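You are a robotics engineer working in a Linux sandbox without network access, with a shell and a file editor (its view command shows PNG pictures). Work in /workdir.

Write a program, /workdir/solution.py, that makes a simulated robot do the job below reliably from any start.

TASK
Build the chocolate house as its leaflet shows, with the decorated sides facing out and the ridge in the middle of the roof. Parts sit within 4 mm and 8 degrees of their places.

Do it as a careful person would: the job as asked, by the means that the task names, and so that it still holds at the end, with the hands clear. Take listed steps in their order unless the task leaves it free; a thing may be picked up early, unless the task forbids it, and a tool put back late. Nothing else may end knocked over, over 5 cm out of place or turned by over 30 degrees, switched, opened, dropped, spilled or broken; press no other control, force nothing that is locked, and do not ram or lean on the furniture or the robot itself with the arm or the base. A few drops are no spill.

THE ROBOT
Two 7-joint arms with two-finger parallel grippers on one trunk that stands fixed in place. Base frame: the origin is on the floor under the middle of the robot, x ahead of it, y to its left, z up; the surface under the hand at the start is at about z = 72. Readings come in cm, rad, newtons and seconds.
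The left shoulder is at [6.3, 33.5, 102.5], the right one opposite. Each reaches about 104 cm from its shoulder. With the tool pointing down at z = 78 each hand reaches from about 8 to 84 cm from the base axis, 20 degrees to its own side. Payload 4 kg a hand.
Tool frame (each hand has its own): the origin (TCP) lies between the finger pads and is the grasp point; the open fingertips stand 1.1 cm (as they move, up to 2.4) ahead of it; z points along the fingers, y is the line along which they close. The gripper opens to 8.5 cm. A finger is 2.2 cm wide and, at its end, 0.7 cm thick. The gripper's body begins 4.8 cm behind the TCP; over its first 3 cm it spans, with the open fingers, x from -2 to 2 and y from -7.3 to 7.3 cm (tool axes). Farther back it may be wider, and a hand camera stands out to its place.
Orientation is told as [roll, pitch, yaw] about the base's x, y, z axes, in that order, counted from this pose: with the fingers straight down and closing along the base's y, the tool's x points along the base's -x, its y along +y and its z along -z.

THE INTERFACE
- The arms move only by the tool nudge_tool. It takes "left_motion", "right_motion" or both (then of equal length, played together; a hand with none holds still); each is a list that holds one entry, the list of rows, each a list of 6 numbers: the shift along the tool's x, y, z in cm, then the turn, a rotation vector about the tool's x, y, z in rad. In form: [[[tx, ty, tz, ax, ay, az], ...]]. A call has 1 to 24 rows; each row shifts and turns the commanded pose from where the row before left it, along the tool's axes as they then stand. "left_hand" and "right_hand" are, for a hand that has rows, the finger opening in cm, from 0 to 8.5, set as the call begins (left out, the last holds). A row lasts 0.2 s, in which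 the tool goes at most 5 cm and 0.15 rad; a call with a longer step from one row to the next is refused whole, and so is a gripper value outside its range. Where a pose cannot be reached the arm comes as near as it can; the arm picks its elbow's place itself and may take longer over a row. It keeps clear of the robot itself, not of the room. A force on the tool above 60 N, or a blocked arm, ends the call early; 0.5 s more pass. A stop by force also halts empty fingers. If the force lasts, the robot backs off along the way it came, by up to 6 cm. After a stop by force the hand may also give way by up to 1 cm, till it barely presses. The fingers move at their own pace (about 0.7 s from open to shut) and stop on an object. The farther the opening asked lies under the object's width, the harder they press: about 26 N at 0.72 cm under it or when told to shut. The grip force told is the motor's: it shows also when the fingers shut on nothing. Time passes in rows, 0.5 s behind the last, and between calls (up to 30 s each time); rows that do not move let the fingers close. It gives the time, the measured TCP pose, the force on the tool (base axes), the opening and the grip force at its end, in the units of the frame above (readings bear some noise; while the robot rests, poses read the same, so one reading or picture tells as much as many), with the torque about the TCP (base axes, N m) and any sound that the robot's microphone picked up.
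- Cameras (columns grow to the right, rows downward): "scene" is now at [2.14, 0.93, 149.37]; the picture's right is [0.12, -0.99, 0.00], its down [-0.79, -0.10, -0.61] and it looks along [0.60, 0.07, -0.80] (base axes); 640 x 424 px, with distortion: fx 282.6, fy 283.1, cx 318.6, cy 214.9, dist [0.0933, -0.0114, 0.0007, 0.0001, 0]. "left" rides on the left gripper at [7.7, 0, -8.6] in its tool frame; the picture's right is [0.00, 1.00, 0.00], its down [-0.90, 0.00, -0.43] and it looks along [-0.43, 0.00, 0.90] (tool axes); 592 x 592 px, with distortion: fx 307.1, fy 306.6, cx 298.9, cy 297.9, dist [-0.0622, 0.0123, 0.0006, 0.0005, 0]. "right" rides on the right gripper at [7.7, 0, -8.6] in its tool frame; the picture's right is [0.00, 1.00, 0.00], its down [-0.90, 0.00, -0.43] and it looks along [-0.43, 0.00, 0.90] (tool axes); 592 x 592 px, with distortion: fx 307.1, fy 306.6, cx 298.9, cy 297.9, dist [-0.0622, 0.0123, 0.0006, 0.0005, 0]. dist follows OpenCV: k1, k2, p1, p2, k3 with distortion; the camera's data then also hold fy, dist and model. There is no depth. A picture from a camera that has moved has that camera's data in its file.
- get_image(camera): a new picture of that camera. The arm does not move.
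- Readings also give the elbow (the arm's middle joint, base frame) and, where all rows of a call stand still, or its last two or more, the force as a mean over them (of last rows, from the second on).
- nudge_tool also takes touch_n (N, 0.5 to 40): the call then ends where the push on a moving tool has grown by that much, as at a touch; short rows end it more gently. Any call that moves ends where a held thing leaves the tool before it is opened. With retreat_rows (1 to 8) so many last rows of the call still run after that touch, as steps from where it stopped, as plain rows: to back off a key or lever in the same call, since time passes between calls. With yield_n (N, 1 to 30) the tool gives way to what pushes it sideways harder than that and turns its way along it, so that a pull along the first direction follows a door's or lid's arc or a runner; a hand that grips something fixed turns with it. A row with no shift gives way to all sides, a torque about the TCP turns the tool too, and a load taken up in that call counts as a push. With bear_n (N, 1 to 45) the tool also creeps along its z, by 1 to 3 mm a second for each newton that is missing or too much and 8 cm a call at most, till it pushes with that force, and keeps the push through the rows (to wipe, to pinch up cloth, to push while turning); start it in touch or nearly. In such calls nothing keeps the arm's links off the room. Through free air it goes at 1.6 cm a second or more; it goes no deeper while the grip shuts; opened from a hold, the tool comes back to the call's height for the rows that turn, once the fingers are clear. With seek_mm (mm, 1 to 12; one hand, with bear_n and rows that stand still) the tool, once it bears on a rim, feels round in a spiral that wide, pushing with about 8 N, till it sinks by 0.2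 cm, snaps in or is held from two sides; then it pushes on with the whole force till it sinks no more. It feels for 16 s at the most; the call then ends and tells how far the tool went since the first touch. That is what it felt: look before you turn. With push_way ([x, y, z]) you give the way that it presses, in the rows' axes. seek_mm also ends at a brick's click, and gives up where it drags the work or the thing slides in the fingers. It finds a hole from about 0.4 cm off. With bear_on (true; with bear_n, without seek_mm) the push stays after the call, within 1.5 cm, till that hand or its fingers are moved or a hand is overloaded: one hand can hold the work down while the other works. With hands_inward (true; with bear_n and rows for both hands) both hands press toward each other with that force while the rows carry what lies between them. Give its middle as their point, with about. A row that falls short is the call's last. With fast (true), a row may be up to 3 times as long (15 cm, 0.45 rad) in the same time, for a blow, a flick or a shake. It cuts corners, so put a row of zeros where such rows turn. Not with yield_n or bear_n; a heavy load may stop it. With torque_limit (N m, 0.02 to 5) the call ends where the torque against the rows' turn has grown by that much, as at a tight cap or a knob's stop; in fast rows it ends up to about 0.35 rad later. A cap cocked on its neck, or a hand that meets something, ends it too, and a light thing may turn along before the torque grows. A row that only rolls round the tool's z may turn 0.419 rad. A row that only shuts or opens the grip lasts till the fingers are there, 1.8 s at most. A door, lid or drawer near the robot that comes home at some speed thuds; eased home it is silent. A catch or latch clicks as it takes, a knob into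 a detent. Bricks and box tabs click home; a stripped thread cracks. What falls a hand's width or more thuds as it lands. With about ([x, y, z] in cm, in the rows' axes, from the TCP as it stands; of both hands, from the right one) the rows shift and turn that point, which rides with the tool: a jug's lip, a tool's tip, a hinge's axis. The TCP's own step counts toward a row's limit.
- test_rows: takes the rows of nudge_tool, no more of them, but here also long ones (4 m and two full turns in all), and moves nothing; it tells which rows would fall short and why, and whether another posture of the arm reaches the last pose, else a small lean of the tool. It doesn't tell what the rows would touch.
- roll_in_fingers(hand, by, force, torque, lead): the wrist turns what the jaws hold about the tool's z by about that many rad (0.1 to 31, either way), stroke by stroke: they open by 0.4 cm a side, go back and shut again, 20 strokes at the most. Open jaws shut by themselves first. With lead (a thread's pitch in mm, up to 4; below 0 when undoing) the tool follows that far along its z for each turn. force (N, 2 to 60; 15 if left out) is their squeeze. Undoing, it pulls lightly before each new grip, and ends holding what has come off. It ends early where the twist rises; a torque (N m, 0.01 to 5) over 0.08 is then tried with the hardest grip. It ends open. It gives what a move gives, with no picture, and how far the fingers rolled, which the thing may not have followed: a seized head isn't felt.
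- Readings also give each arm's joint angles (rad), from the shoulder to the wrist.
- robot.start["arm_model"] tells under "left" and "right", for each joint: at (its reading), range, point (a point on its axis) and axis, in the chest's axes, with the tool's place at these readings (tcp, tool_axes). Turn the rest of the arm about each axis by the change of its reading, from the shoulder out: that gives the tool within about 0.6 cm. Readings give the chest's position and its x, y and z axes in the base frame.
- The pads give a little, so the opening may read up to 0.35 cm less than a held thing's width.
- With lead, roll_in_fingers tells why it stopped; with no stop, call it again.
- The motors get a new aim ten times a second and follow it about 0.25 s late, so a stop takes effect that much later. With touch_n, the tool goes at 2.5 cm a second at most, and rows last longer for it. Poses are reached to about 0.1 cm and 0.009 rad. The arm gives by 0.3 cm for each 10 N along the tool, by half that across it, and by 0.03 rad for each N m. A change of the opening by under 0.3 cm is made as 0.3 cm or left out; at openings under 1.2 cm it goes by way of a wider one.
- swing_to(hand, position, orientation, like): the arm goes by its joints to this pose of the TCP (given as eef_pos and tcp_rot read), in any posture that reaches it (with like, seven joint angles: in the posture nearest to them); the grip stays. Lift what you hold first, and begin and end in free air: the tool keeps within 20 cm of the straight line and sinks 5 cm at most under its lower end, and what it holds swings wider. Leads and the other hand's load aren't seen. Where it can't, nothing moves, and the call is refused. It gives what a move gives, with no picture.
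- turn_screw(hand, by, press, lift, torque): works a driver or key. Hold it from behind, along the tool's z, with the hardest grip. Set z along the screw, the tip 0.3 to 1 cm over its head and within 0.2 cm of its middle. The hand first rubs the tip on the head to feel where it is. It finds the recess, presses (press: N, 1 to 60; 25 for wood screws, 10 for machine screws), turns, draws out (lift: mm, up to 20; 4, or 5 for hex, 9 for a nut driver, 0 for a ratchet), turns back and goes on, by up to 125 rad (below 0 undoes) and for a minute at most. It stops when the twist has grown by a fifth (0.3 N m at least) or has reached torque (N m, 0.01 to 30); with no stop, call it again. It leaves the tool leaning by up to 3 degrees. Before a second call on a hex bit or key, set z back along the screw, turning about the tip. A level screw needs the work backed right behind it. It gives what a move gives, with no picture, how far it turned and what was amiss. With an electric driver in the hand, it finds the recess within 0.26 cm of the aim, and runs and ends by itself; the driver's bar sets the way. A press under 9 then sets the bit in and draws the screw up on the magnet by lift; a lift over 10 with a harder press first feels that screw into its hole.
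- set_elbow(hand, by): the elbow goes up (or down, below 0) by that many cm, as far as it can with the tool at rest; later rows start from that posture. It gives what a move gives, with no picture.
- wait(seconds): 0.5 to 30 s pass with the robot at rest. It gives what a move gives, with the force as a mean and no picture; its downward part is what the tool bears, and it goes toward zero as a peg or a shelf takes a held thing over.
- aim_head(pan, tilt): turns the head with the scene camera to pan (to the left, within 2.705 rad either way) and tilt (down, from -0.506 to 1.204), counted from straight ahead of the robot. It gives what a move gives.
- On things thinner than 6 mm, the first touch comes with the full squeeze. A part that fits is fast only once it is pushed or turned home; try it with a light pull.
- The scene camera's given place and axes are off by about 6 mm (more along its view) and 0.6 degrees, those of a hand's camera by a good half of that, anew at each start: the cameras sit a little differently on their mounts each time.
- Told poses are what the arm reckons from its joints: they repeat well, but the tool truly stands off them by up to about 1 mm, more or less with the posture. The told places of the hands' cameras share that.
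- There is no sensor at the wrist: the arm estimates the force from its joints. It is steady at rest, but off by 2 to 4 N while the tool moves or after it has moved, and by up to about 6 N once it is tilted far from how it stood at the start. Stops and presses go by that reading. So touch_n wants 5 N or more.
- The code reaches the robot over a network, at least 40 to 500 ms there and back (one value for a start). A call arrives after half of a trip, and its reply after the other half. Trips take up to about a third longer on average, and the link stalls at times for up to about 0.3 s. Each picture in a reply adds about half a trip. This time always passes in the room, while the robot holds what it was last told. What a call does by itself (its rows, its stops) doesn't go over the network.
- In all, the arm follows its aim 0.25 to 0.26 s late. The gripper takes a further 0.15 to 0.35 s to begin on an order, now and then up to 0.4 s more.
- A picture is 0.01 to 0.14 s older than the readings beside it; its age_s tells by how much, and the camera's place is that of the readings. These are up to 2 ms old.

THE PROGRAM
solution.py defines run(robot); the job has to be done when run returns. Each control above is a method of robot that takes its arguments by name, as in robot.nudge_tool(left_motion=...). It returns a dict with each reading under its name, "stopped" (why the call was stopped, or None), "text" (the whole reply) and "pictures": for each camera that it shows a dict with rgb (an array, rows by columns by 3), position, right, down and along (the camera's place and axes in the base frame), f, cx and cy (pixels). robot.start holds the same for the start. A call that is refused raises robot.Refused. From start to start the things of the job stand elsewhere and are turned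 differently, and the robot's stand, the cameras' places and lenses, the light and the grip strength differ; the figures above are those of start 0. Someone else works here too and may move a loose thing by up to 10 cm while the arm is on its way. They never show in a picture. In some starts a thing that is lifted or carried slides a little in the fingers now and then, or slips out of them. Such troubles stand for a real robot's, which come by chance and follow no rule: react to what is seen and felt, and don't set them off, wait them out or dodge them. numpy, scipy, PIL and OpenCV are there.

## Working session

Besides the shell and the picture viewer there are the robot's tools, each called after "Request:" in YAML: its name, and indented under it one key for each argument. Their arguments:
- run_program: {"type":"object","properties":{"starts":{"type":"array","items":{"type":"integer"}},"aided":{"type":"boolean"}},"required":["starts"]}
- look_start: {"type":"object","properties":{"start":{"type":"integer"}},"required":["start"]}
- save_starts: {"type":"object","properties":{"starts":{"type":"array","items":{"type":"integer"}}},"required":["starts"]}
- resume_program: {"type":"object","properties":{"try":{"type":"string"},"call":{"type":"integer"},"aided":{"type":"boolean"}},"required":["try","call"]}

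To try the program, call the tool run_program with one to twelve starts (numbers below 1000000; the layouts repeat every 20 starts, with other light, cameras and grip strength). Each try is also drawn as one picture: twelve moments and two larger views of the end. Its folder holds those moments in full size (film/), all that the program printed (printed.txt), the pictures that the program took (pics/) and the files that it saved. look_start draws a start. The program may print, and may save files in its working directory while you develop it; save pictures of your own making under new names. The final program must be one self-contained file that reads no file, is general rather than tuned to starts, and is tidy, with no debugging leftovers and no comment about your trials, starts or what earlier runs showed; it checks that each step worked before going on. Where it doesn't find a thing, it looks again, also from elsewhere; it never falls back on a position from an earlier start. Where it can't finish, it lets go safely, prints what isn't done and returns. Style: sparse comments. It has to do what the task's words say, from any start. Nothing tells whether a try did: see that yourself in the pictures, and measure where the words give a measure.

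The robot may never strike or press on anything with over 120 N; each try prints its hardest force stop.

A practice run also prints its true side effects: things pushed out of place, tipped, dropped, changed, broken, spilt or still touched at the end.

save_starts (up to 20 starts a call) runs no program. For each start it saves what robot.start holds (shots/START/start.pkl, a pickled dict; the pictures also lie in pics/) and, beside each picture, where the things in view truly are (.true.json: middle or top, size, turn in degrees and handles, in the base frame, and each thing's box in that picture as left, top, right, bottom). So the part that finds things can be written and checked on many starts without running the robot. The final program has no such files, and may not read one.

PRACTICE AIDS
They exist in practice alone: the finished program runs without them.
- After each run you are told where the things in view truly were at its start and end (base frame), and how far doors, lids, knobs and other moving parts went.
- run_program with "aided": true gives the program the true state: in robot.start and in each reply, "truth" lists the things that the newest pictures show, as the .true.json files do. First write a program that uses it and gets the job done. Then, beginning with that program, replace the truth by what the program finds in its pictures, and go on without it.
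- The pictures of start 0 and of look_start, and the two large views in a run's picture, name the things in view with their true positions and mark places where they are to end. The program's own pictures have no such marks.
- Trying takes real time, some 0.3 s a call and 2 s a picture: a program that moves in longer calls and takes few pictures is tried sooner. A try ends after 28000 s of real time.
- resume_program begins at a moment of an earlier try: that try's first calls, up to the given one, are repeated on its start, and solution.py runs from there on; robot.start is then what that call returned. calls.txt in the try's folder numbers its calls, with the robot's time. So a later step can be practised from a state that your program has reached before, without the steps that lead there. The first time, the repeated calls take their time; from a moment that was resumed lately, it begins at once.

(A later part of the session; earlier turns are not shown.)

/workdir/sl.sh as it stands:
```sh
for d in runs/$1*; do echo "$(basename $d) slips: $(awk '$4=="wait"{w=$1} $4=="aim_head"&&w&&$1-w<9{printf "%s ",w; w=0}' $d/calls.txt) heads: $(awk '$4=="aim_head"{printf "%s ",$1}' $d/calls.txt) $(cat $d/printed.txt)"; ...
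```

Request:
run_program:
  starts: [1347,1400,1421,1442,1463,1484,1505,1526,1547,1568,1589]

```text
start 1347: the program ran to its end; ended at 1020 s after 425 calls; force stops 0; side effects: none; picture: runs/045_start1347/film.png
truly, at the start (base frame, cm): chocolate house base middle [50.7, -5.7, 72.8], turned -93.0 degrees; chocolate gable middle [60.2, -37.5, 78.0], turned -109.0 degrees; chocolate gable middle [53.5, -35.3, 78.0], turned -109.0 degrees; chocolate wall middle [46.9, -33.1, 75.6], turned -109.0 degrees; chocolate wall middle [40.3, -30.8, 75.6], turned -109.0 degrees; chocolate door middle [46.1, 13.2, 75.3], turned -84.0 degrees; chocolate tree middle [39.1, 12.1, 76.4], turned -84.0 degrees; chocolate tree middle [34.6, 19.3, 76.4], turned -84.0 degrees; chocolate fence middle [45.3, 21.1, 74.7], turned -84.0 degrees; chocolate fence middle [40.1, 20.6, 74.7], turned -84.0 degrees; chocolate roof slab middle [58.2, 19.2, 76.2], turned -84.0 degrees; chocolate roof slab middle [51.8, 18.5, 76.2], turned -84.0 degrees; chocolate ridge middle [33.4, -14.0, 74.2], turned -16.0 degrees; roof holder middle [47.0, 18.1, 72.8], turned -84.0 degrees; chocolate house leaflet middle [78.5, 16.8, 85.3], turned -96.0 degrees; wall holder middle [50.2, -34.2, 72.8], turned -109.0 degrees
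truly, at the end (base frame, cm): chocolate house base middle [50.7, -5.7, 72.8], turned -93.0 degrees; chocolate gable middle [48.0, -5.6, 78.0], turned -93.0 degrees; chocolate wall middle [52.4, -10.0, 75.6], turned -4.0 degrees; chocolate door middle [46.8, -5.5, 75.3], turned -93.0 degrees; chocolate tree middle [47.6, -13.8, 76.4], turned -93.0 degrees; chocolate tree middle [48.5, 2.6, 76.4], turned -3.0 degrees; chocolate fence middle [44.0, -0.1, 74.7], turned 87.0 degrees; chocolate fence middle [43.5, -10.5, 74.7], turned -93.0 degrees; chocolate roof slab middle [52.6, -8.5, 80.7], turned -3.0 degrees; chocolate roof slab middle [52.9, -3.3, 80.7], turned 177.0 degrees; chocolate ridge middle [52.5, -5.9, 84.8], turned 87.0 degrees; wide stock bag middle [42.0, 51.0, 76.0], turned 86.0 degrees; wall holder middle [50.3, -34.2, 72.8], turned -109.0 degrees; green tea sachet middle [40.5, 66.9, 72.3], turned 111.0 degrees; tub lid middle [37.0, 75.5, 77.4], turned 127.0 degrees; food tub middle [37.0, 75.5, 74.6], turned 127.0 degrees

start 1400: the program ran to its end; ended at 887 s after 376 calls; force stops 0; side effects: none; picture: runs/045_start1400/film.png
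truly, at the start (base frame, cm): chocolate house base middle [65.6, 6.2, 72.8], turned -98.0 degrees; chocolate gable middle [73.9, -19.5, 78.0], turned -97.0 degrees; chocolate gable middle [66.9, -18.6, 78.0], turned -97.0 degrees; chocolate wall middle [59.9, -17.8, 75.6], turned -97.0 degrees; chocolate wall middle [53.0, -17.0, 75.6], turned -97.0 degrees; chocolate door middle [61.0, 29.1, 75.3], turned -67.0 degrees; chocolate tree middle [54.6, 26.0, 76.4], turned -67.0 degrees; chocolate tree middle [48.2, 31.6, 76.4], turned -67.0 degrees; chocolate fence middle [57.9, 36.5, 74.7], turned -67.0 degrees; chocolate fence middle [53.1, 34.4, 74.7], turned -67.0 degrees; chocolate roof slab middle [70.8, 38.5, 76.2], turned -67.0 degrees; chocolate roof slab middle [64.8, 36.0, 76.2], turned -67.0 degrees; chocolate ridge middle [47.8, 6.3, 74.2], turned 14.0 degrees; wall holder middle [63.4, -18.2, 72.8], turned -97.0 degrees; roof holder middle [60.4, 34.1, 72.8], turned -67.0 degrees
truly, at the end (base frame, cm): chocolate house base middle [65.6, 6.2, 72.8], turned -97.0 degrees; chocolate gable middle [62.9, 6.6, 78.0], turned -97.0 degrees; chocolate gable middle [72.2, 5.3, 78.0], turned 82.0 degrees; chocolate wall middle [68.1, 10.1, 75.6], turned 172.0 degrees; chocolate door middle [61.8, 6.7, 75.3], turned -97.0 degrees; chocolate tree middle [62.0, -1.5, 76.4], turned -97.0 degrees; chocolate tree middle [64.1, 14.7, 76.4], turned -7.0 degrees; chocolate fence middle [59.5, 12.3, 74.7], turned -98.0 degrees; chocolate fence middle [58.2, 2.0, 74.7], turned 83.0 degrees; chocolate roof slab middle [67.9, 8.5, 80.7], turned 172.0 degrees; chocolate roof slab middle [67.3, 3.4, 80.7], turned -8.0 degrees; chocolate ridge middle [67.5, 6.0, 84.8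], turned 82.0 degrees; wide stock bag middle [57.0, 66.0, 76.0], turned 86.0 degrees; roof holder middle [60.4, 34.1, 72.8], turned -67.0 degrees

start 1421: the program ran to its end; ended at 738 s after 374 calls; force stops 0; side effects: none; picture: runs/045_start1421/film.png
truly, at the start (base frame, cm): chocolate house base middle [49.7, 3.2, 72.8], turned -96.0 degrees; chocolate gable middle [59.3, -20.2, 78.0], turned -90.0 degrees; chocolate gable middle [52.3, -20.2, 78.0], turned -90.0 degrees; chocolate wall middle [45.3, -20.2, 75.6], turned -90.0 degrees; chocolate wall middle [38.3, -20.1, 75.6], turned -90.0 degrees; chocolate door middle [42.1, 24.8, 75.3], turned -105.0 degrees; chocolate tree middle [35.1, 26.2, 76.4], turned -105.0 degrees; chocolate tree middle [33.5, 34.5, 76.4], turned -105.0 degrees; chocolate fence middle [44.1, 32.5, 74.7], turned -105.0 degrees; chocolate fence middle [39.1, 33.8, 74.7], turned -105.0 degrees; chocolate roof slab middle [55.6, 26.2, 76.2], turned -105.0 degrees; chocolate roof slab middle [49.3, 27.9, 76.2], turned -105.0 degrees; chocolate ridge middle [32.5, 4.2, 74.2], turned 4.0 degrees; roof holder middle [44.7, 29.1, 72.8], turned -105.0 degrees; wall holder middle [48.8, -20.2, 72.8], turned -90.0 degrees; wide stock bag middle [42.0, 61.0, 76.0], turned 86.0 degrees
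truly, at the end (base frame, cm): chocolate house base middle [49.7, 3.2, 72.8], turned -96.0 degrees; chocolate gable middle [56.4, 2.6, 78.0], turned 85.0 degrees; chocolate gable middle [47.0, 3.5, 78.0], turned -95.0 degrees; chocolate wall middle [51.3, -1.2, 75.6], turned -6.0 degrees; chocolate door middle [45.9, 3.6, 75.3], turned -96.0 degrees; chocolate tree middle [46.3, -4.7, 76.4], turned 175.0 degrees; chocolate tree middle [47.9, 11.6, 76.4], turned -5.0 degrees; chocolate fence middle [42.3, -1.3, 74.7], turned 84.0 degrees; chocolate fence middle [43.3, 9.1, 74.7], turned 84.0 degrees; chocolate roof slab middle [52.0, 5.6, 80.7], turned 174.0 degrees; chocolate roof slab middle [51.5, 0.4, 80.7], turned -6.0 degrees; chocolate ridge middle [51.7, 3.0, 84.8], turned -96.0 degrees; wide stock bag middle [42.0, 61.0, 76.0], turned 86.0 degrees; roof holder middle [44.7, 29.1, 72.8], turned -105.0 degrees; green tea sachet middle [40.6, 76.9, 72.3], turned 111.0 degrees; wall holder middle [48.8, -20.2, 72.8], turned -90.0 degrees

start 1442: the program ran to its end; ended at 820 s after 395 calls; force stops 0; side effects: none; picture: runs/045_start1442/film.png
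truly, at the start (base frame, cm): chocolate house base middle [49.0, 3.7, 72.8], turned 108.0 degrees; chocolate gable middle [58.7, -22.2, 78.0], turned -92.0 degrees; chocolate gable middle [51.7, -22.0, 78.0], turned -92.0 degrees; chocolate wall middle [44.7, -21.8, 75.6], turned -92.0 degrees; chocolate wall middle [37.7, -21.6, 75.6], turned -92.0 degrees; chocolate door middle [43.6, 24.1, 75.3], turned -92.0 degrees; chocolate tree middle [36.5, 24.0, 76.4], turned -92.0 degrees; chocolate tree middle [33.0, 31.8, 76.4], turned -92.0 degrees; chocolate fence middle [43.9, 32.1, 74.7], turned -92.0 degrees; chocolate fence middle [38.7, 32.3, 74.7], turned -92.0 degrees; chocolate roof slab middle [56.4, 28.6, 76.2], turned -92.0 degrees; chocolate roof slab middle [49.9, 28.8, 76.2], turned -92.0 degrees; chocolate ridge middle [30.8, -14.6, 74.2], turned 176.0 degrees; roof holder middle [45.2, 28.9, 72.8], turned -92.0 degrees; wall holder middle [48.2, -21.9, 72.8], turned -92.0 degrees; chocolate house leaflet middle [74.3, 30.3, 85.3], turned -92.0 degrees
truly, at the end (base frame, cm): chocolate house base middle [49.0, 3.7, 72.8], turned 108.0 degrees; chocolate gable middle [51.6, 4.5, 78.0], turned 108.0 degrees; chocolate gable middle [42.6, 1.6, 78.0], turned -72.0 degrees; chocolate wall middle [48.4, -0.9, 75.6], turned 18.0 degrees; chocolate tree middle [54.1, -3.3, 76.4], turned -162.0 degrees; chocolate tree middle [48.9, 12.2, 76.4], turned 18.0 degrees; chocolate fence middle [53.9, 10.7, 74.7], turned 109.0 degrees; chocolate fence middle [57.2, 0.9, 74.7], turned -72.0 degrees; chocolate roof slab middle [46.3, 5.5, 80.7], turned -162.0 degrees; chocolate roof slab middle [48.0, 0.6, 80.7], turned 18.0 degrees; chocolate ridge middle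 [47.2, 3.0, 84.8], turned 108.0 degrees; wide stock bag middle [42.0, 61.0, 76.0], turned 86.0 degrees; roof holder middle [45.1, 28.9, 72.8], turned -92.0 degrees; wall holder middle [48.2, -21.9, 72.8], turned -92.0 degrees; green tea sachet middle [40.5, 76.9, 72.3], turned 111.0 degrees

start 1463: the program ran to its end; ended at 2568 s after 694 calls; force stops 0; side effects: none; picture: runs/045_start1463/film.png
truly, at the start (base frame, cm): chocolate house base middle [48.9, -4.9, 72.8], turned -90.0 degrees; chocolate gable middle [62.0, -36.4, 78.0], turned -102.0 degrees; chocolate gable middle [55.1, -35.0, 78.0], turned -102.0 degrees; chocolate wall middle [48.3, -33.5, 75.6], turned -102.0 degrees; chocolate wall middle [41.4, -32.1, 75.6], turned -102.0 degrees; chocolate door middle [41.8, 12.9, 75.3], turned -99.0 degrees; chocolate tree middle [34.7, 13.6, 76.4], turned -99.0 degrees; chocolate tree middle [32.2, 21.7, 76.4], turned -99.0 degrees; chocolate fence middle [43.0, 20.8, 74.7], turned -99.0 degrees; chocolate fence middle [37.8, 21.6, 74.7], turned -99.0 degrees; chocolate roof slab middle [55.0, 15.8, 76.2], turned -99.0 degrees; chocolate roof slab middle [48.6, 16.7, 76.2], turned -99.0 degrees; chocolate ridge middle [32.8, -7.6, 74.2], turned -151.0 degrees; wall holder middle [51.7, -34.3, 72.8], turned -102.0 degrees; roof holder middle [43.9, 17.4, 72.8], turned -99.0 degrees; chocolate house leaflet middle [72.3, 19.1, 85.3], turned -87.0 degrees
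truly, at the end (base frame, cm): chocolate house base middle [48.9, -4.9, 72.8], turned -90.0 degrees; chocolate gable middle [46.2, -4.9, 78.0], turned -90.0 degrees; chocolate gable middle [55.6, -4.9, 78.0], turned 90.0 degrees; chocolate wall middle [50.9, -9.1, 75.6], turned 0.0 degrees; chocolate door middle [45.0, -4.9, 75.3], turned -90.0 degrees; chocolate tree middle [46.3, -13.1, 76.4], turned -179.0 degrees; chocolate tree middle [46.3, 3.2, 76.4], turned 0.0 degrees; chocolate fence middle [41.9, 0.2, 74.7], turned 90.0 degrees; chocolate roof slab middle [50.8, -2.3, 80.7], turned -180.0 degrees; chocolate roof slab middle [50.8, -7.5, 80.7], turned 0.0 degrees; chocolate ridge middle [50.8, -4.9, 84.8], turned -90.0 degrees; wide stock bag middle [42.0, 51.0, 76.0], turned 86.0 degrees; wall holder middle [51.7, -34.3, 72.8], turned -102.0 degrees; green tea sachet middle [40.6, 66.9, 72.3], turned 111.0 degrees; tub lid middle [37.1, 75.5, 77.4], turned 127.0 degrees; food tub middle [37.1, 75.5, 74.6], turned 127.0 degrees
Not finished: there is no grip for the fence. Not in place: fence.

start 1484: the program ran to its end; ended at 1564 s after 521 calls; force stops 0; side effects: none; picture: runs/045_start1484/film.png
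truly, at the start (base frame, cm): chocolate house base middle [61.6, 3.1, 72.8], turned 4.0 degrees; chocolate gable middle [77.3, -16.7, 78.0], turned -90.0 degrees; chocolate gable middle [70.3, -16.7, 78.0], turned -90.0 degrees; chocolate wall middle [63.3, -16.6, 75.6], turned -90.0 degrees; chocolate wall middle [56.3, -16.6, 75.6], turned -90.0 degrees; chocolate door middle [51.8, 19.7, 75.3], turned -92.0 degrees; chocolate tree middle [44.7, 19.5, 76.4], turned -92.0 degrees; chocolate tree middle [41.3, 27.3, 76.4], turned -92.0 degrees; chocolate fence middle [52.1, 27.7, 74.7], turned -92.0 degrees; chocolate fence middle [46.9, 27.9, 74.7], turned -92.0 degrees; chocolate roof slab middle [64.6, 24.2, 76.2], turned -92.0 degrees; chocolate roof slab middle [58.1, 24.4, 76.2], turned -92.0 degrees; chocolate ridge middle [42.5, 8.5, 74.2], turned -36.0 degrees; wall holder middle [66.8, -16.7, 72.8], turned -90.0 degrees; roof holder middle [53.4, 24.5, 72.8], turned -92.0 degrees; wide stock bag middle [52.0, 61.0, 76.0], turned 86.0 degrees
truly, at the end (base frame, cm): chocolate house base middle [61.6, 3.1, 72.8], turned 4.0 degrees; chocolate gable middle [61.1, 9.8, 78.0], turned -176.0 degrees; chocolate gable middle [61.8, 0.4, 78.0], turned 4.0 degrees; chocolate wall middle [57.3, 4.8, 75.6], turned -86.0 degrees; chocolate tree middle [70.0, 1.0, 76.4], turned -178.0 degrees; chocolate tree middle [53.7, -0.1, 76.4], turned 94.0 degrees; chocolate fence middle [67.3, -3.5, 74.7], turned -176.0 degrees; chocolate fence middle [56.9, -4.2, 74.7], turned -176.0 degrees; chocolate roof slab middle [58.9, 4.9, 80.7], turned -86.0 degrees; chocolate roof slab middle [64.1, 5.2, 80.7], turned 94.0 degrees; chocolate ridge middle [61.5, 5.0, 84.8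], turned -176.0 degrees; wide stock bag middle [52.0, 61.0, 76.0], turned 86.0 degrees; roof holder middle [53.4, 24.5, 72.8], turned -92.0 degrees

start 1505: the program ran to its end; ended at 834 s after 361 calls; force stops 0; side effects: none; picture: runs/045_start1505/film.png
truly, at the start (base frame, cm): chocolate house base middle [58.9, 0.9, 72.8], turned -87.0 degrees; chocolate gable middle [66.2, -20.6, 78.0], turned -83.0 degrees; chocolate gable middle [59.2, -21.4, 78.0], turned -83.0 degrees; chocolate wall middle [52.3, -22.3, 75.6], turned -83.0 degrees; chocolate wall middle [45.3, -23.1, 75.6], turned -83.0 degrees; chocolate door middle [56.3, 23.1, 75.3], turned -70.0 degrees; chocolate tree middle [49.8, 20.3, 76.4], turned -70.0 degrees; chocolate tree middle [43.7, 26.3, 76.4], turned -70.0 degrees; chocolate fence middle [53.6, 30.7, 74.7], turned -70.0 degrees; chocolate fence middle [48.7, 28.9, 74.7], turned -70.0 degrees; chocolate roof slab middle [66.6, 32.0, 76.2], turned -70.0 degrees; chocolate roof slab middle [60.5, 29.8, 76.2], turned -70.0 degrees; chocolate ridge middle [43.7, 5.5, 74.2], turned 15.0 degrees; roof holder middle [56.0, 28.1, 72.8], turned -70.0 degrees; wall holder middle [55.8, -21.8, 72.8], turned -83.0 degrees; chocolate house leaflet middle [83.8, 26.0, 85.3], turned -88.0 degrees
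truly, at the end (base frame, cm): chocolate house base middle [58.9, 0.9, 72.8], turned -87.0 degrees; chocolate gable middle [65.6, 1.2, 78.0], turned 93.0 degrees; chocolate gable middle [56.2, 0.7, 78.0], turned -87.0 degrees; chocolate wall middle [61.1, -3.2, 75.6], turned 3.0 degrees; chocolate door middle [55.1, 0.7, 75.3], turned -87.0 degrees; chocolate tree middle [56.8, -7.5, 76.4], turned -87.0 degrees; chocolate tree middle [55.8, 8.9, 76.4], turned 3.0 degrees; chocolate fence middle [51.7, 5.7, 74.7], turned -87.0 degrees; chocolate fence middle [52.3, -4.7, 74.7], turned -87.0 degrees; chocolate roof slab middle [61.2, -1.6, 80.7], turned 3.0 degrees; chocolate roof slab middle [60.7, 3.5, 80.7], turned -177.0 degrees; chocolate ridge middle [60.7, 1.0, 84.8], turned 93.0 degrees; wide stock bag middle [52.0, 61.0, 76.0], turned 86.0 degrees; roof holder middle [56.0, 28.1, 72.8], turned -70.0 degrees

start 1526: the program ran to its end; ended at 747 s after 366 calls; force stops 0; side effects: none; picture: runs/045_start1526/film.png
truly, at the start (base frame, cm): chocolate house base middle [57.4, 2.6, 72.8], turned -100.0 degrees; chocolate gable middle [65.9, -22.3, 78.0], turned -90.0 degrees; chocolate gable middle [58.9, -22.3, 78.0], turned -90.0 degrees; chocolate wall middle [51.9, -22.2, 75.6], turned -90.0 degrees; chocolate wall middle [44.9, -22.2, 75.6], turned -90.0 degrees; chocolate door middle [48.0, 21.3, 75.3], turned -89.0 degrees; chocolate tree middle [40.9, 20.8, 76.4], turned -89.0 degrees; chocolate tree middle [37.1, 28.4, 76.4], turned -89.0 degrees; chocolate fence middle [47.8, 29.3, 74.7], turned -89.0 degrees; chocolate fence middle [42.6, 29.2, 74.7], turned -89.0 degrees; chocolate roof slab middle [60.5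, 26.4, 76.2], turned -89.0 degrees; chocolate roof slab middle [54.0, 26.3, 76.2], turned -89.0 degrees; chocolate ridge middle [39.8, -1.2, 74.2], turned 176.0 degrees; roof holder middle [49.3, 26.2, 72.8], turned -89.0 degrees; chocolate house leaflet middle [81.0, 26.9, 85.3], turned -93.0 degrees; wall holder middle [55.4, -22.2, 72.8], turned -90.0 degrees
truly, at the end (base frame, cm): chocolate house base middle [57.4, 2.6, 72.8], turned -100.0 degrees; chocolate gable middle [63.9, 1.4, 78.0], turned 80.0 degrees; chocolate gable middle [54.7, 3.1, 78.0], turned -101.0 degrees; chocolate wall middle [58.6, -1.9, 75.6], turned -10.0 degrees; chocolate door middle [53.6, 3.3, 75.3], turned -100.0 degrees; chocolate tree middle [53.3, -5.0, 76.4], turned -100.0 degrees; chocolate tree middle [56.3, 11.2, 76.4], turned -10.0 degrees; chocolate fence middle [49.6, -1.3, 74.7], turned 80.0 degrees; chocolate fence middle [51.5, 8.9, 74.7], turned 80.0 degrees; chocolate roof slab middle [58.9, -0.3, 80.7], turned -11.0 degrees; chocolate roof slab middle [59.8, 4.8, 80.7], turned 169.0 degrees; chocolate ridge middle [59.4, 2.2, 84.8], turned -101.0 degrees; wide stock bag middle [47.0, 61.0, 76.0], turned 86.0 degrees; roof holder middle [49.3, 26.2, 72.8], turned -89.0 degrees; green tea sachet middle [45.5, 76.9, 72.3], turned 111.0 degrees; wall holder middle [55.4, -22.2, 72.8], turned -90.0 degrees

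start 1547: the program ran to its end; ended at 767 s after 385 calls; force stops 0; side effects: none; picture: runs/045_start1547/film.png
truly, at the start (base frame, cm): chocolate house base middle [50.7, -5.7, 72.8], turned -93.0 degrees; chocolate gable middle [60.2, -37.5, 78.0], turned -109.0 degrees; chocolate gable middle [53.5, -35.3, 78.0], turned -109.0 degrees; chocolate wall middle [46.9, -33.1, 75.6], turned -109.0 degrees; chocolate wall middle [40.3, -30.8, 75.6], turned -109.0 degrees; chocolate door middle [46.1, 13.2, 75.3], turned -84.0 degrees; chocolate tree middle [39.1, 12.1, 76.4], turned -84.0 degrees; chocolate tree middle [34.6, 19.3, 76.4], turned -84.0 degrees; chocolate fence middle [45.3, 21.1, 74.7], turned -84.0 degrees; chocolate fence middle [40.1, 20.6, 74.7], turned -84.0 degrees; chocolate roof slab middle [58.2, 19.2, 76.2], turned -84.0 degrees; chocolate roof slab middle [51.8, 18.5, 76.2], turned -84.0 degrees; chocolate ridge middle [33.4, -14.0, 74.2], turned -16.0 degrees; roof holder middle [47.0, 18.1, 72.8], turned -84.0 degrees; wall holder middle [50.2, -34.2, 72.8], turned -109.0 degrees; chocolate house leaflet middle [78.5, 16.8, 85.3], turned -96.0 degrees
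truly, at the end (base frame, cm): chocolate house base middle [50.7, -5.7, 72.8], turned -93.0 degrees; chocolate gable middle [47.9, -5.6, 78.0], turned -93.0 degrees; chocolate wall middle [52.4, -10.0, 75.6], turned -3.0 degrees; chocolate door middle [46.8, -5.5, 75.3], turned -93.0 degrees; chocolate tree middle [47.6, -13.8, 76.4], turned -94.0 degrees; chocolate tree middle [48.5, 2.6, 76.4], turned -3.0 degrees; chocolate fence middle [44.1, -0.1, 74.7], turned -93.0 degrees; chocolate fence middle [43.5, -10.6, 74.7], turned -94.0 degrees; chocolate roof slab middle [52.6, -8.4, 80.7], turned -3.0 degrees; chocolate roof slab middle [52.9, -3.3, 80.7], turned 177.0 degrees; chocolate ridge middle [52.8, -5.9, 84.8], turned 87.0 degrees; wide stock bag middle [42.0, 51.0, 76.0], turned 86.0 degrees; wall holder middle [50.2, -34.2, 72.8], turned -109.0 degrees; green tea sachet middle [40.5, 66.9, 72.3], turned 111.0 degrees; tub lid middle [37.0, 75.5, 77.4], turned 127.0 degrees; food tub middle [37.0, 75.5, 74.6], turned 127.0 degrees

start 1568: the program ran to its end; ended at 816 s after 370 calls; force stops 0; side effects: none; picture: runs/045_start1568/film.png
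truly, at the start (base frame, cm): chocolate house base middle [58.2, -4.4, 72.8], turned -90.0 degrees; chocolate gable middle [68.3, -30.6, 78.0], turned -99.0 degrees; chocolate gable middle [61.4, -29.5, 78.0], turned -99.0 degrees; chocolate wall middle [54.5, -28.5, 75.6], turned -99.0 degrees; chocolate wall middle [47.5, -27.5, 75.6], turned -99.0 degrees; chocolate door middle [52.7, 20.4, 75.3], turned -84.0 degrees; chocolate tree middle [45.7, 19.3, 76.4], turned -84.0 degrees; chocolate tree middle [41.2, 26.6, 76.4], turned -84.0 degrees; chocolate fence middle [51.9, 28.4, 74.7], turned -84.0 degrees; chocolate fence middle [46.7, 27.8, 74.7], turned -84.0 degrees; chocolate roof slab middle [64.8, 26.5, 76.2], turned -84.0 degrees; chocolate roof slab middle [58.3, 25.8, 76.2], turned -84.0 degrees; chocolate ridge middle [40.9, 8.3, 74.2], turned -168.0 degrees; wall holder middle [57.9, -29.0, 72.8], turned -99.0 degrees; roof holder middle [53.6, 25.3, 72.8], turned -84.0 degrees; chocolate house leaflet middle [84.9, 25.4, 85.3], turned -93.0 degrees
truly, at the end (base frame, cm): chocolate house base middle [58.2, -4.4, 72.8], turned -89.0 degrees; chocolate gable middle [55.6, -4.4, 78.0], turned -90.0 degrees; chocolate door middle [54.4, -4.4, 75.3], turned -89.0 degrees; chocolate tree middle [55.7, -12.6, 76.4], turned 91.0 degrees; chocolate tree middle [55.6, 3.8, 76.4], turned 0.0 degrees; chocolate fence middle [51.3, 0.7, 74.7], turned 91.0 degrees; chocolate fence middle [51.4, -9.6, 74.7], turned 90.0 degrees; chocolate roof slab middle [60.3, -7.0, 80.7], turned 0.0 degrees; chocolate roof slab middle [60.2, -1.8, 80.7], turned -180.0 degrees; chocolate ridge middle [60.2, -4.4, 84.8], turned -90.0 degrees; wide stock bag middle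 [52.0, 56.0, 76.0], turned 86.0 degrees; roof holder middle [53.6, 25.3, 72.8], turned -84.0 degrees; green tea sachet middle [50.6, 71.9, 72.3], turned 111.0 degrees; wall holder middle [57.9, -29.0, 72.8], turned -98.0 degrees; tub lid middle [47.1, 80.5, 77.4], turned 127.0 degrees

start 1589: the program ran to its end; ended at 794 s after 376 calls; force stops 0; side effects: none; picture: runs/045_start1589/film.png
truly, at the start (base frame, cm): chocolate house base middle [46.1, 6.9, 72.8], turned 86.0 degrees; chocolate gable middle [52.3, -14.2, 78.0], turned -62.0 degrees; chocolate gable middle [46.1, -17.5, 78.0], turned -62.0 degrees; chocolate wall middle [39.9, -20.8, 75.6], turned -62.0 degrees; chocolate wall middle [33.7, -24.1, 75.6], turned -62.0 degrees; chocolate door middle [40.6, 27.6, 75.3], turned -85.0 degrees; chocolate tree middle [33.6, 26.5, 76.4], turned -85.0 degrees; chocolate tree middle [29.2, 33.9, 76.4], turned -85.0 degrees; chocolate fence middle [39.9, 35.6, 74.7], turned -85.0 degrees; chocolate fence middle [34.7, 35.1, 74.7], turned -85.0 degrees; chocolate roof slab middle [52.8, 33.6, 76.2], turned -85.0 degrees; chocolate roof slab middle [46.3, 32.9, 76.2], turned -85.0 degrees; chocolate ridge middle [27.8, 6.4, 74.2], turned -31.0 degrees; roof holder middle [41.6, 32.5, 72.8], turned -85.0 degrees; chocolate house leaflet middle [71.8, 30.0, 85.3], turned -83.0 degrees; wall holder middle [43.0, -19.2, 72.8], turned -62.0 degrees
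truly, at the end (base frame, cm): chocolate house base middle [46.1, 6.8, 72.8], turned 86.0 degrees; chocolate gable middle [39.4, 7.3, 78.0], turned -94.0 degrees; chocolate gable middle [48.8, 6.6, 78.0], turned 86.0 degrees; chocolate wall middle [44.4, 11.1, 75.6], turned 176.0 degrees; chocolate wall middle [43.8, 2.8, 75.6], turned -4.0 degrees; chocolate tree middle [48.1, -1.6, 76.4], turned 176.0 degrees; chocolate tree middle [49.2, 14.8, 76.4], turned -4.0 degrees; chocolate fence middle [52.6, 1.1, 74.7], turned -94.0 degrees; chocolate fence middle [53.3, 11.6, 74.7], turned -94.0 degrees; chocolate roof slab middle [43.9, 4.4, 80.7], turned -4.0 degrees; chocolate roof slab middle [44.3, 9.5, 80.7], turned 176.0 degrees; chocolate ridge middle [44.1, 7.0, 84.8], turned 86.0 degrees; wide stock bag middle [37.0, 66.0, 76.0], turned 86.0 degrees; roof holder middle [41.6, 32.5, 72.8], turned -85.0 degrees; wall holder middle [43.0, -19.2, 72.8], turned -62.0 degrees
```

```bash
cd /workdir; cmp solution.py final_v10.py && echo same; bash sl.sh 045; ls tries 2>/dev/null | tail -15; ls; cat g28.py; cat rp.py
```

```text
same
045_start1347 slips: 97 259  heads: 7 9 11 13 15 35 103 264  
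045_start1400 slips:  heads: 7 9 11 13 15 34  
045_start1421 slips:  heads: 6 8 10 12 14 32  
045_start1442 slips: 208  heads: 7 9 11 13 15 34 215  
045_start1463 slips: 327 361 434  heads: 7 9 11 13 15 34 334 357 364 440 452 454 466 477 488 490 510 512 523 534 536 556 558 579 590 609 611 613 630 642 654 656 677 679  Not finished: there is no grip for the fence. Not in place: fence.
045_start1484 slips: 303  heads: 7 9 11 13 15 34 308 326 365 391  
045_start1505 slips:  heads: 7 9 11 13 15 34  
045_start1526 slips:  heads: 7 9 11 13 15 34  
045_start1547 slips:  heads: 7 9 11 13 15 35  
045_start1568 slips:  heads: 7 9 11 13 15 34  
045_start1589 slips:  heads: 6 8 10 12 14 33  
__pycache__
all.txt
b1.py
b10.py
b11.py
b2.py
b3.py
b4.pkl
b4.py
b5.py
b6.py
b6.txt
b7.py
b8.py
b9.py
b9_a.txt
b9_b.txt
b9_old_a.txt
b9_old_b.txt
ba0.py
bad.txt
cam.py
cen.pkl
cen.py
cen.txt
cen2.py
cen3.py
cen3.txt
drops.pkl
drops.py
drops2.pkl
drops2.py
dv.py
e1.py
ed.py
ev.py
ex2.py
ex_head.py
expo.pkl
fake.py
final_v10.py
final_v5.py
final_v6.py
final_v7.py
final_v8.py
final_v9.py
fk.sh
g1.py
g10.py
g11.py
g12.py
g13.py
g14.py
g15.py
g16.py
g17.py
g2.py
g20.py
g21.py
g22.py
g23.py
g24.py
g25.py
g26.py
g27.py
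g28.py
g29.py
g3.py
g30.py
g31.py
g32.py
g33.py
g34.py
g35.py
g36.py
g37.py
g38.py
g39.py
g4.py
g40.py
g41.py
g42.py
g43.py
g44.py
g45.py
g46.py
g47.py
g48.py
g49.py
g5.py
g50.py
g51.py
g52.py
g53.py
g54.py
g55.py
g6.py
g7.py
g8.py
g9.py
geo.py
lg.sh
m1.py
m2.py
mk.sh
mountR0.npy
pics
rp.py
runs
s1.py
shots
sl.sh
solution.py
src
src_v1
src_v10
src_v2
src_v3
src_v4
src_v5
src_v6
src_v7
src_v8
src_v9
st.py
start0
t1.py
t17.py
t18.py
t19.py
t2.py
t20.py
t3.py
t4.py
t5.py
t6.py
t7.py
v
x_drag.py
x_leaf.py
x_res.py
x_res2.py
x_res3.py
# pictures of a run between two calls
import sys,glob,os,cv2,numpy as np
ims=[]
for a in sys.argv[2:]:
    r,lo,hi=a.split(':');d='runs/'+r
    fs=[f for f in sorted(glob.glob(d+'/pics/*.png'),key=lambda p:int(os.path.basename(p).split('_')[0])) if not os.path.basename(f).startswith('000')]
    calls=[int(l.split()[0]) for l in open(d+'/calls.txt') if 'get_image' in l]
    for c,f in zip(calls,fs):
        if int(lo)<=c<=int(hi):
            im=cv2.imread(f);h,w=im.shape[:2];n=int(sys.argv[1])
            im=cv2.resize(im[60:480,86:506] if h==w else im[90:350,190:450],(n,n),interpolation=cv2.INTER_AREA)
            im=((im/255.)**.6*255).astype(np.uint8);cv2.putText(im,'%s c%d'%(r[-2:],c),(3,14),0,.5,(255,0,0),1);ims.append(im)
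ims+=[ims[0]*0]*(-len(ims)%7)
cv2.imwrite('v/a.png',np.vstack([np.hstack(ims[i:i+7]) for i in range(0,len(ims),7)]))
# rebuild a Builder from the pictures of a clean run
from dv import *
class Replay:
    def __init__(s,name):
        d='runs/'+name;s.lay=int(name.split('start')[1])%20
        fs=[f for f in sorted(glob.glob(d+'/pics/*.png'),key=lambda p:int(os.path.basename(p).split('_')[0])) if not os.path.basename(f).startswith('000')]
        s.F=dict(zip([int(l.split()[0]) for l in open(d+'/calls.txt') if 'get_image' in l],fs))
        s.start=pickle.load(open(f'shots/{s.lay}/start.pkl','rb'));s.b=b=Builder(s);s.queue=list(s.F)
        b.clear_view=lambda:0;b.travel=b.park=lambda *a:0
        for t in b.things:
            if t.lost:b.find(t)
        for a in b.arms:b.calibrate(a)
        for a in b.arms:s.put_arm(a,a.parked)
        b.calibrate_head()
    def put_arm(s,a,T):
        a.hand.local=T;a.joints=a.solve(T)[0][0]
        for link,M in zip(a.links,a.forward(a.joints[None])[1][0,[2,4]]): link.local=M
    def aim_head(s,**k):
        for a in s.b.arms:s.put_arm(a,a.parked)
    def get_image(s,camera):
        f=s.F[s.queue.pop(0)];assert camera in f,(camera,f)
        j=json.load(open(f[:-4]+'.json'));j['rgb']=cv2.imread(f)[:,:,::-1]
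        for a in s.b.arms:
            if a.side==camera:s.put_arm(a,Picture(j).told@inv(a.camera))
        return dict(pictures={camera:j})
    def pics(s,*cs):
        out=[]
        for _ in (0,1):
            s.queue=list(cs);out=[s.b.overview() if 'scene' in s.F[c] else s.b.arms['right' in s.F[c]].picture() for c in cs]
        return out
    def built(s,n,order=None):
        b=s.b
        for k in range(len(b.built),n):
            c=[t for t in b.things if t.name==PLACES[k][0] and t not in b.built.values()];t=c[(order or {}).get(k,0)]
            t.parent,t.local,b.built[k]=b.base,PLACES[k][1],t
```

```bash
cd /workdir; ls runs/045_start1463; cat runs/045_start1463/printed.txt; python3 g28.py 240 045_start1463:320:500; cp v/a.png v/a1.png; python3 g26.py 045 0 11; cat g26.py; sed -n '315,470p' runs/045_start1463/calls.txt | cut -c1-150
```

```text
calls.txt
film
film.png
pics
printed.txt
solution.py
Not finished: there is no grip for the fence. Not in place: fence.
# last two hand pictures of each run, cropped round the base
import sys,glob,os,json,cv2,numpy as np
ims=[]
for d in sorted(glob.glob('runs/'+sys.argv[1]+'*'))[int(sys.argv[2]):int(sys.argv[3])]:
    fs=sorted(glob.glob(d+'/pics/*.png'),key=lambda p:int(os.path.basename(p).split('_')[0]))
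    for f in fs[-2:]:
        im=cv2.imread(f);h,w=im.shape[:2]
        c=im[60:400,126:466] if h==w else im[:340,150:490]
        c=((c/255.)**.6*255).astype(np.uint8).copy();cv2.putText(c,d[-3:]+' '+os.path.basename(f),(3,14),0,.45,(255,0,0),1);ims.append(c)
ims+=[ims[0]*0]*(-len(ims)%4)
cv2.imwrite('v/a.png',np.vstack([np.hstack(ims[i:i+4]) for i in range(0,len(ims),4)]))
315 734.1 s nudge_tool
316 741.1 s nudge_tool
317 746.3 s nudge_tool
318 746.6 s get_image
319 750.0 s nudge_tool
320 754.0 s nudge_tool
321 754.4 s get_image
322 757.0 s nudge_tool
323 758.5 s nudge_tool
324 758.8 s get_image
325 763.1 s nudge_tool
326 768.6 s nudge_tool
327 770.5 s wait
328 771.9 s nudge_tool
329 777.5 s nudge_tool
330 781.7 s nudge_tool
331 782.9 s nudge_tool
332 788.5 s nudge_tool
333 790.9 s nudge_tool
334 792.2 s aim_head
335 792.5 s get_image
336 805.7 s nudge_tool
337 806.0 s get_image
338 813.9 s nudge_tool
339 817.7 s swing_to
340 818.0 s get_image
341 828.8 s nudge_tool
342 832.6 s nudge_tool
343 840.1 s swing_to
344 840.4 s get_image
345 855.7 s nudge_tool
346 859.4 s nudge_tool
347 865.2 s nudge_tool
348 869.4 s nudge_tool
349 871.8 s nudge_tool
350 872.1 s get_image
351 873.8 s nudge_tool
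352 876.4 s nudge_tool
353 876.7 s get_image
354 879.4 s nudge_tool
355 881.6 s nudge_tool
356 883.0 s nudge_tool
357 884.3 s aim_head
358 884.6 s get_image
359 897.6 s nudge_tool
360 899.7 s nudge_tool
361 901.5 s wait
362 902.7 s nudge_tool
363 907.9 s nudge_tool
364 909.2 s aim_head
365 909.5 s get_image
366 922.3 s nudge_tool
367 922.6 s get_image
368 929.1 s nudge_tool
369 929.4 s get_image
370 939.3 s nudge_tool
371 944.5 s nudge_tool
372 944.8 s get_image
373 963.8 s nudge_tool
374 964.1 s get_image
375 965.7 s nudge_tool
376 968.2 s nudge_tool
377 968.5 s get_image
378 971.1 s nudge_tool
379 973.9 s nudge_tool
380 975.3 s nudge_tool
381 982.9 s nudge_tool
382 987.5 s nudge_tool
383 987.9 s get_image
384 992.5 s nudge_tool
385 992.8 s get_image
386 1020.5 s nudge_tool
387 1025.5 s nudge_tool
388 1027.0 s nudge_tool
389 1030.0 s nudge_tool
390 1033.1 s swing_to
391 1035.7 s nudge_tool
392 1036.0 s get_image
393 1036.5 s get_image
394 1038.1 s nudge_tool
395 1039.9 s nudge_tool
396 1040.2 s get_image
397 1040.7 s get_image
398 1043.8 s nudge_tool
399 1046.0 s nudge_tool
400 1048.0 s nudge_tool
401 1050.0 s nudge_tool
402 1051.5 s nudge_tool
403 1057.1 s nudge_tool
404 1058.7 s nudge_tool
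405 1064.5 s nudge_tool
406 1070.2 s nudge_tool
407 1072.8 s nudge_tool
408 1079.0 s nudge_tool
409 1079.3 s get_image
410 1079.8 s get_image
411 1086.8 s nudge_tool
412 1087.2 s get_image
413 1087.6 s get_image
414 1092.8 s nudge_tool
415 1095.4 s nudge_tool
416 1095.7 s get_image
417 1096.2 s get_image
418 1101.2 s nudge_tool
419 1103.4 s nudge_tool
420 1103.7 s get_image
421 1104.2 s get_image
422 1109.6 s nudge_tool
423 1113.2 s nudge_tool
424 1117.9 s nudge_tool
425 1118.2 s get_image
426 1120.9 s nudge_tool
427 1124.9 s nudge_tool
428 1125.2 s get_image
429 1127.8 s nudge_tool
430 1129.2 s nudge_tool
431 1129.5 s get_image
432 1132.8 s nudge_tool
433 1138.3 s nudge_tool
434 1140.2 s wait
435 1141.3 s nudge_tool
436 1147.1 s nudge_tool
437 1151.5 s nudge_tool
438 1152.6 s nudge_tool
439 1155.4 s nudge_tool
440 1156.7 s aim_head
441 1157.0 s get_image
442 1171.1 s nudge_tool
443 1175.5 s nudge_tool
444 1175.8 s get_image
445 1183.0 s nudge_tool
446 1183.3 s get_image
447 1190.4 s nudge_tool
448 1193.0 s nudge_tool
449 1193.3 s get_image
450 1224.5 s nudge_tool
451 1229.3 s nudge_tool
452 1230.6 s aim_head
453 1230.9 s get_image
454 1233.0 s aim_head
455 1233.3 s get_image
456 1247.8 s nudge_tool
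457 1252.0 s nudge_tool
458 1252.3 s get_image
459 1259.0 s nudge_tool
460 1259.3 s get_image
461 1266.3 s nudge_tool
462 1268.9 s nudge_tool
463 1269.2 s get_image
464 1299.8 s nudge_tool
465 1304.6 s nudge_tool
466 1306.0 s aim_head
467 1306.3 s get_image
468 1321.0 s nudge_tool
469 1325.2 s nudge_tool
470 1325.5 s get_image
```

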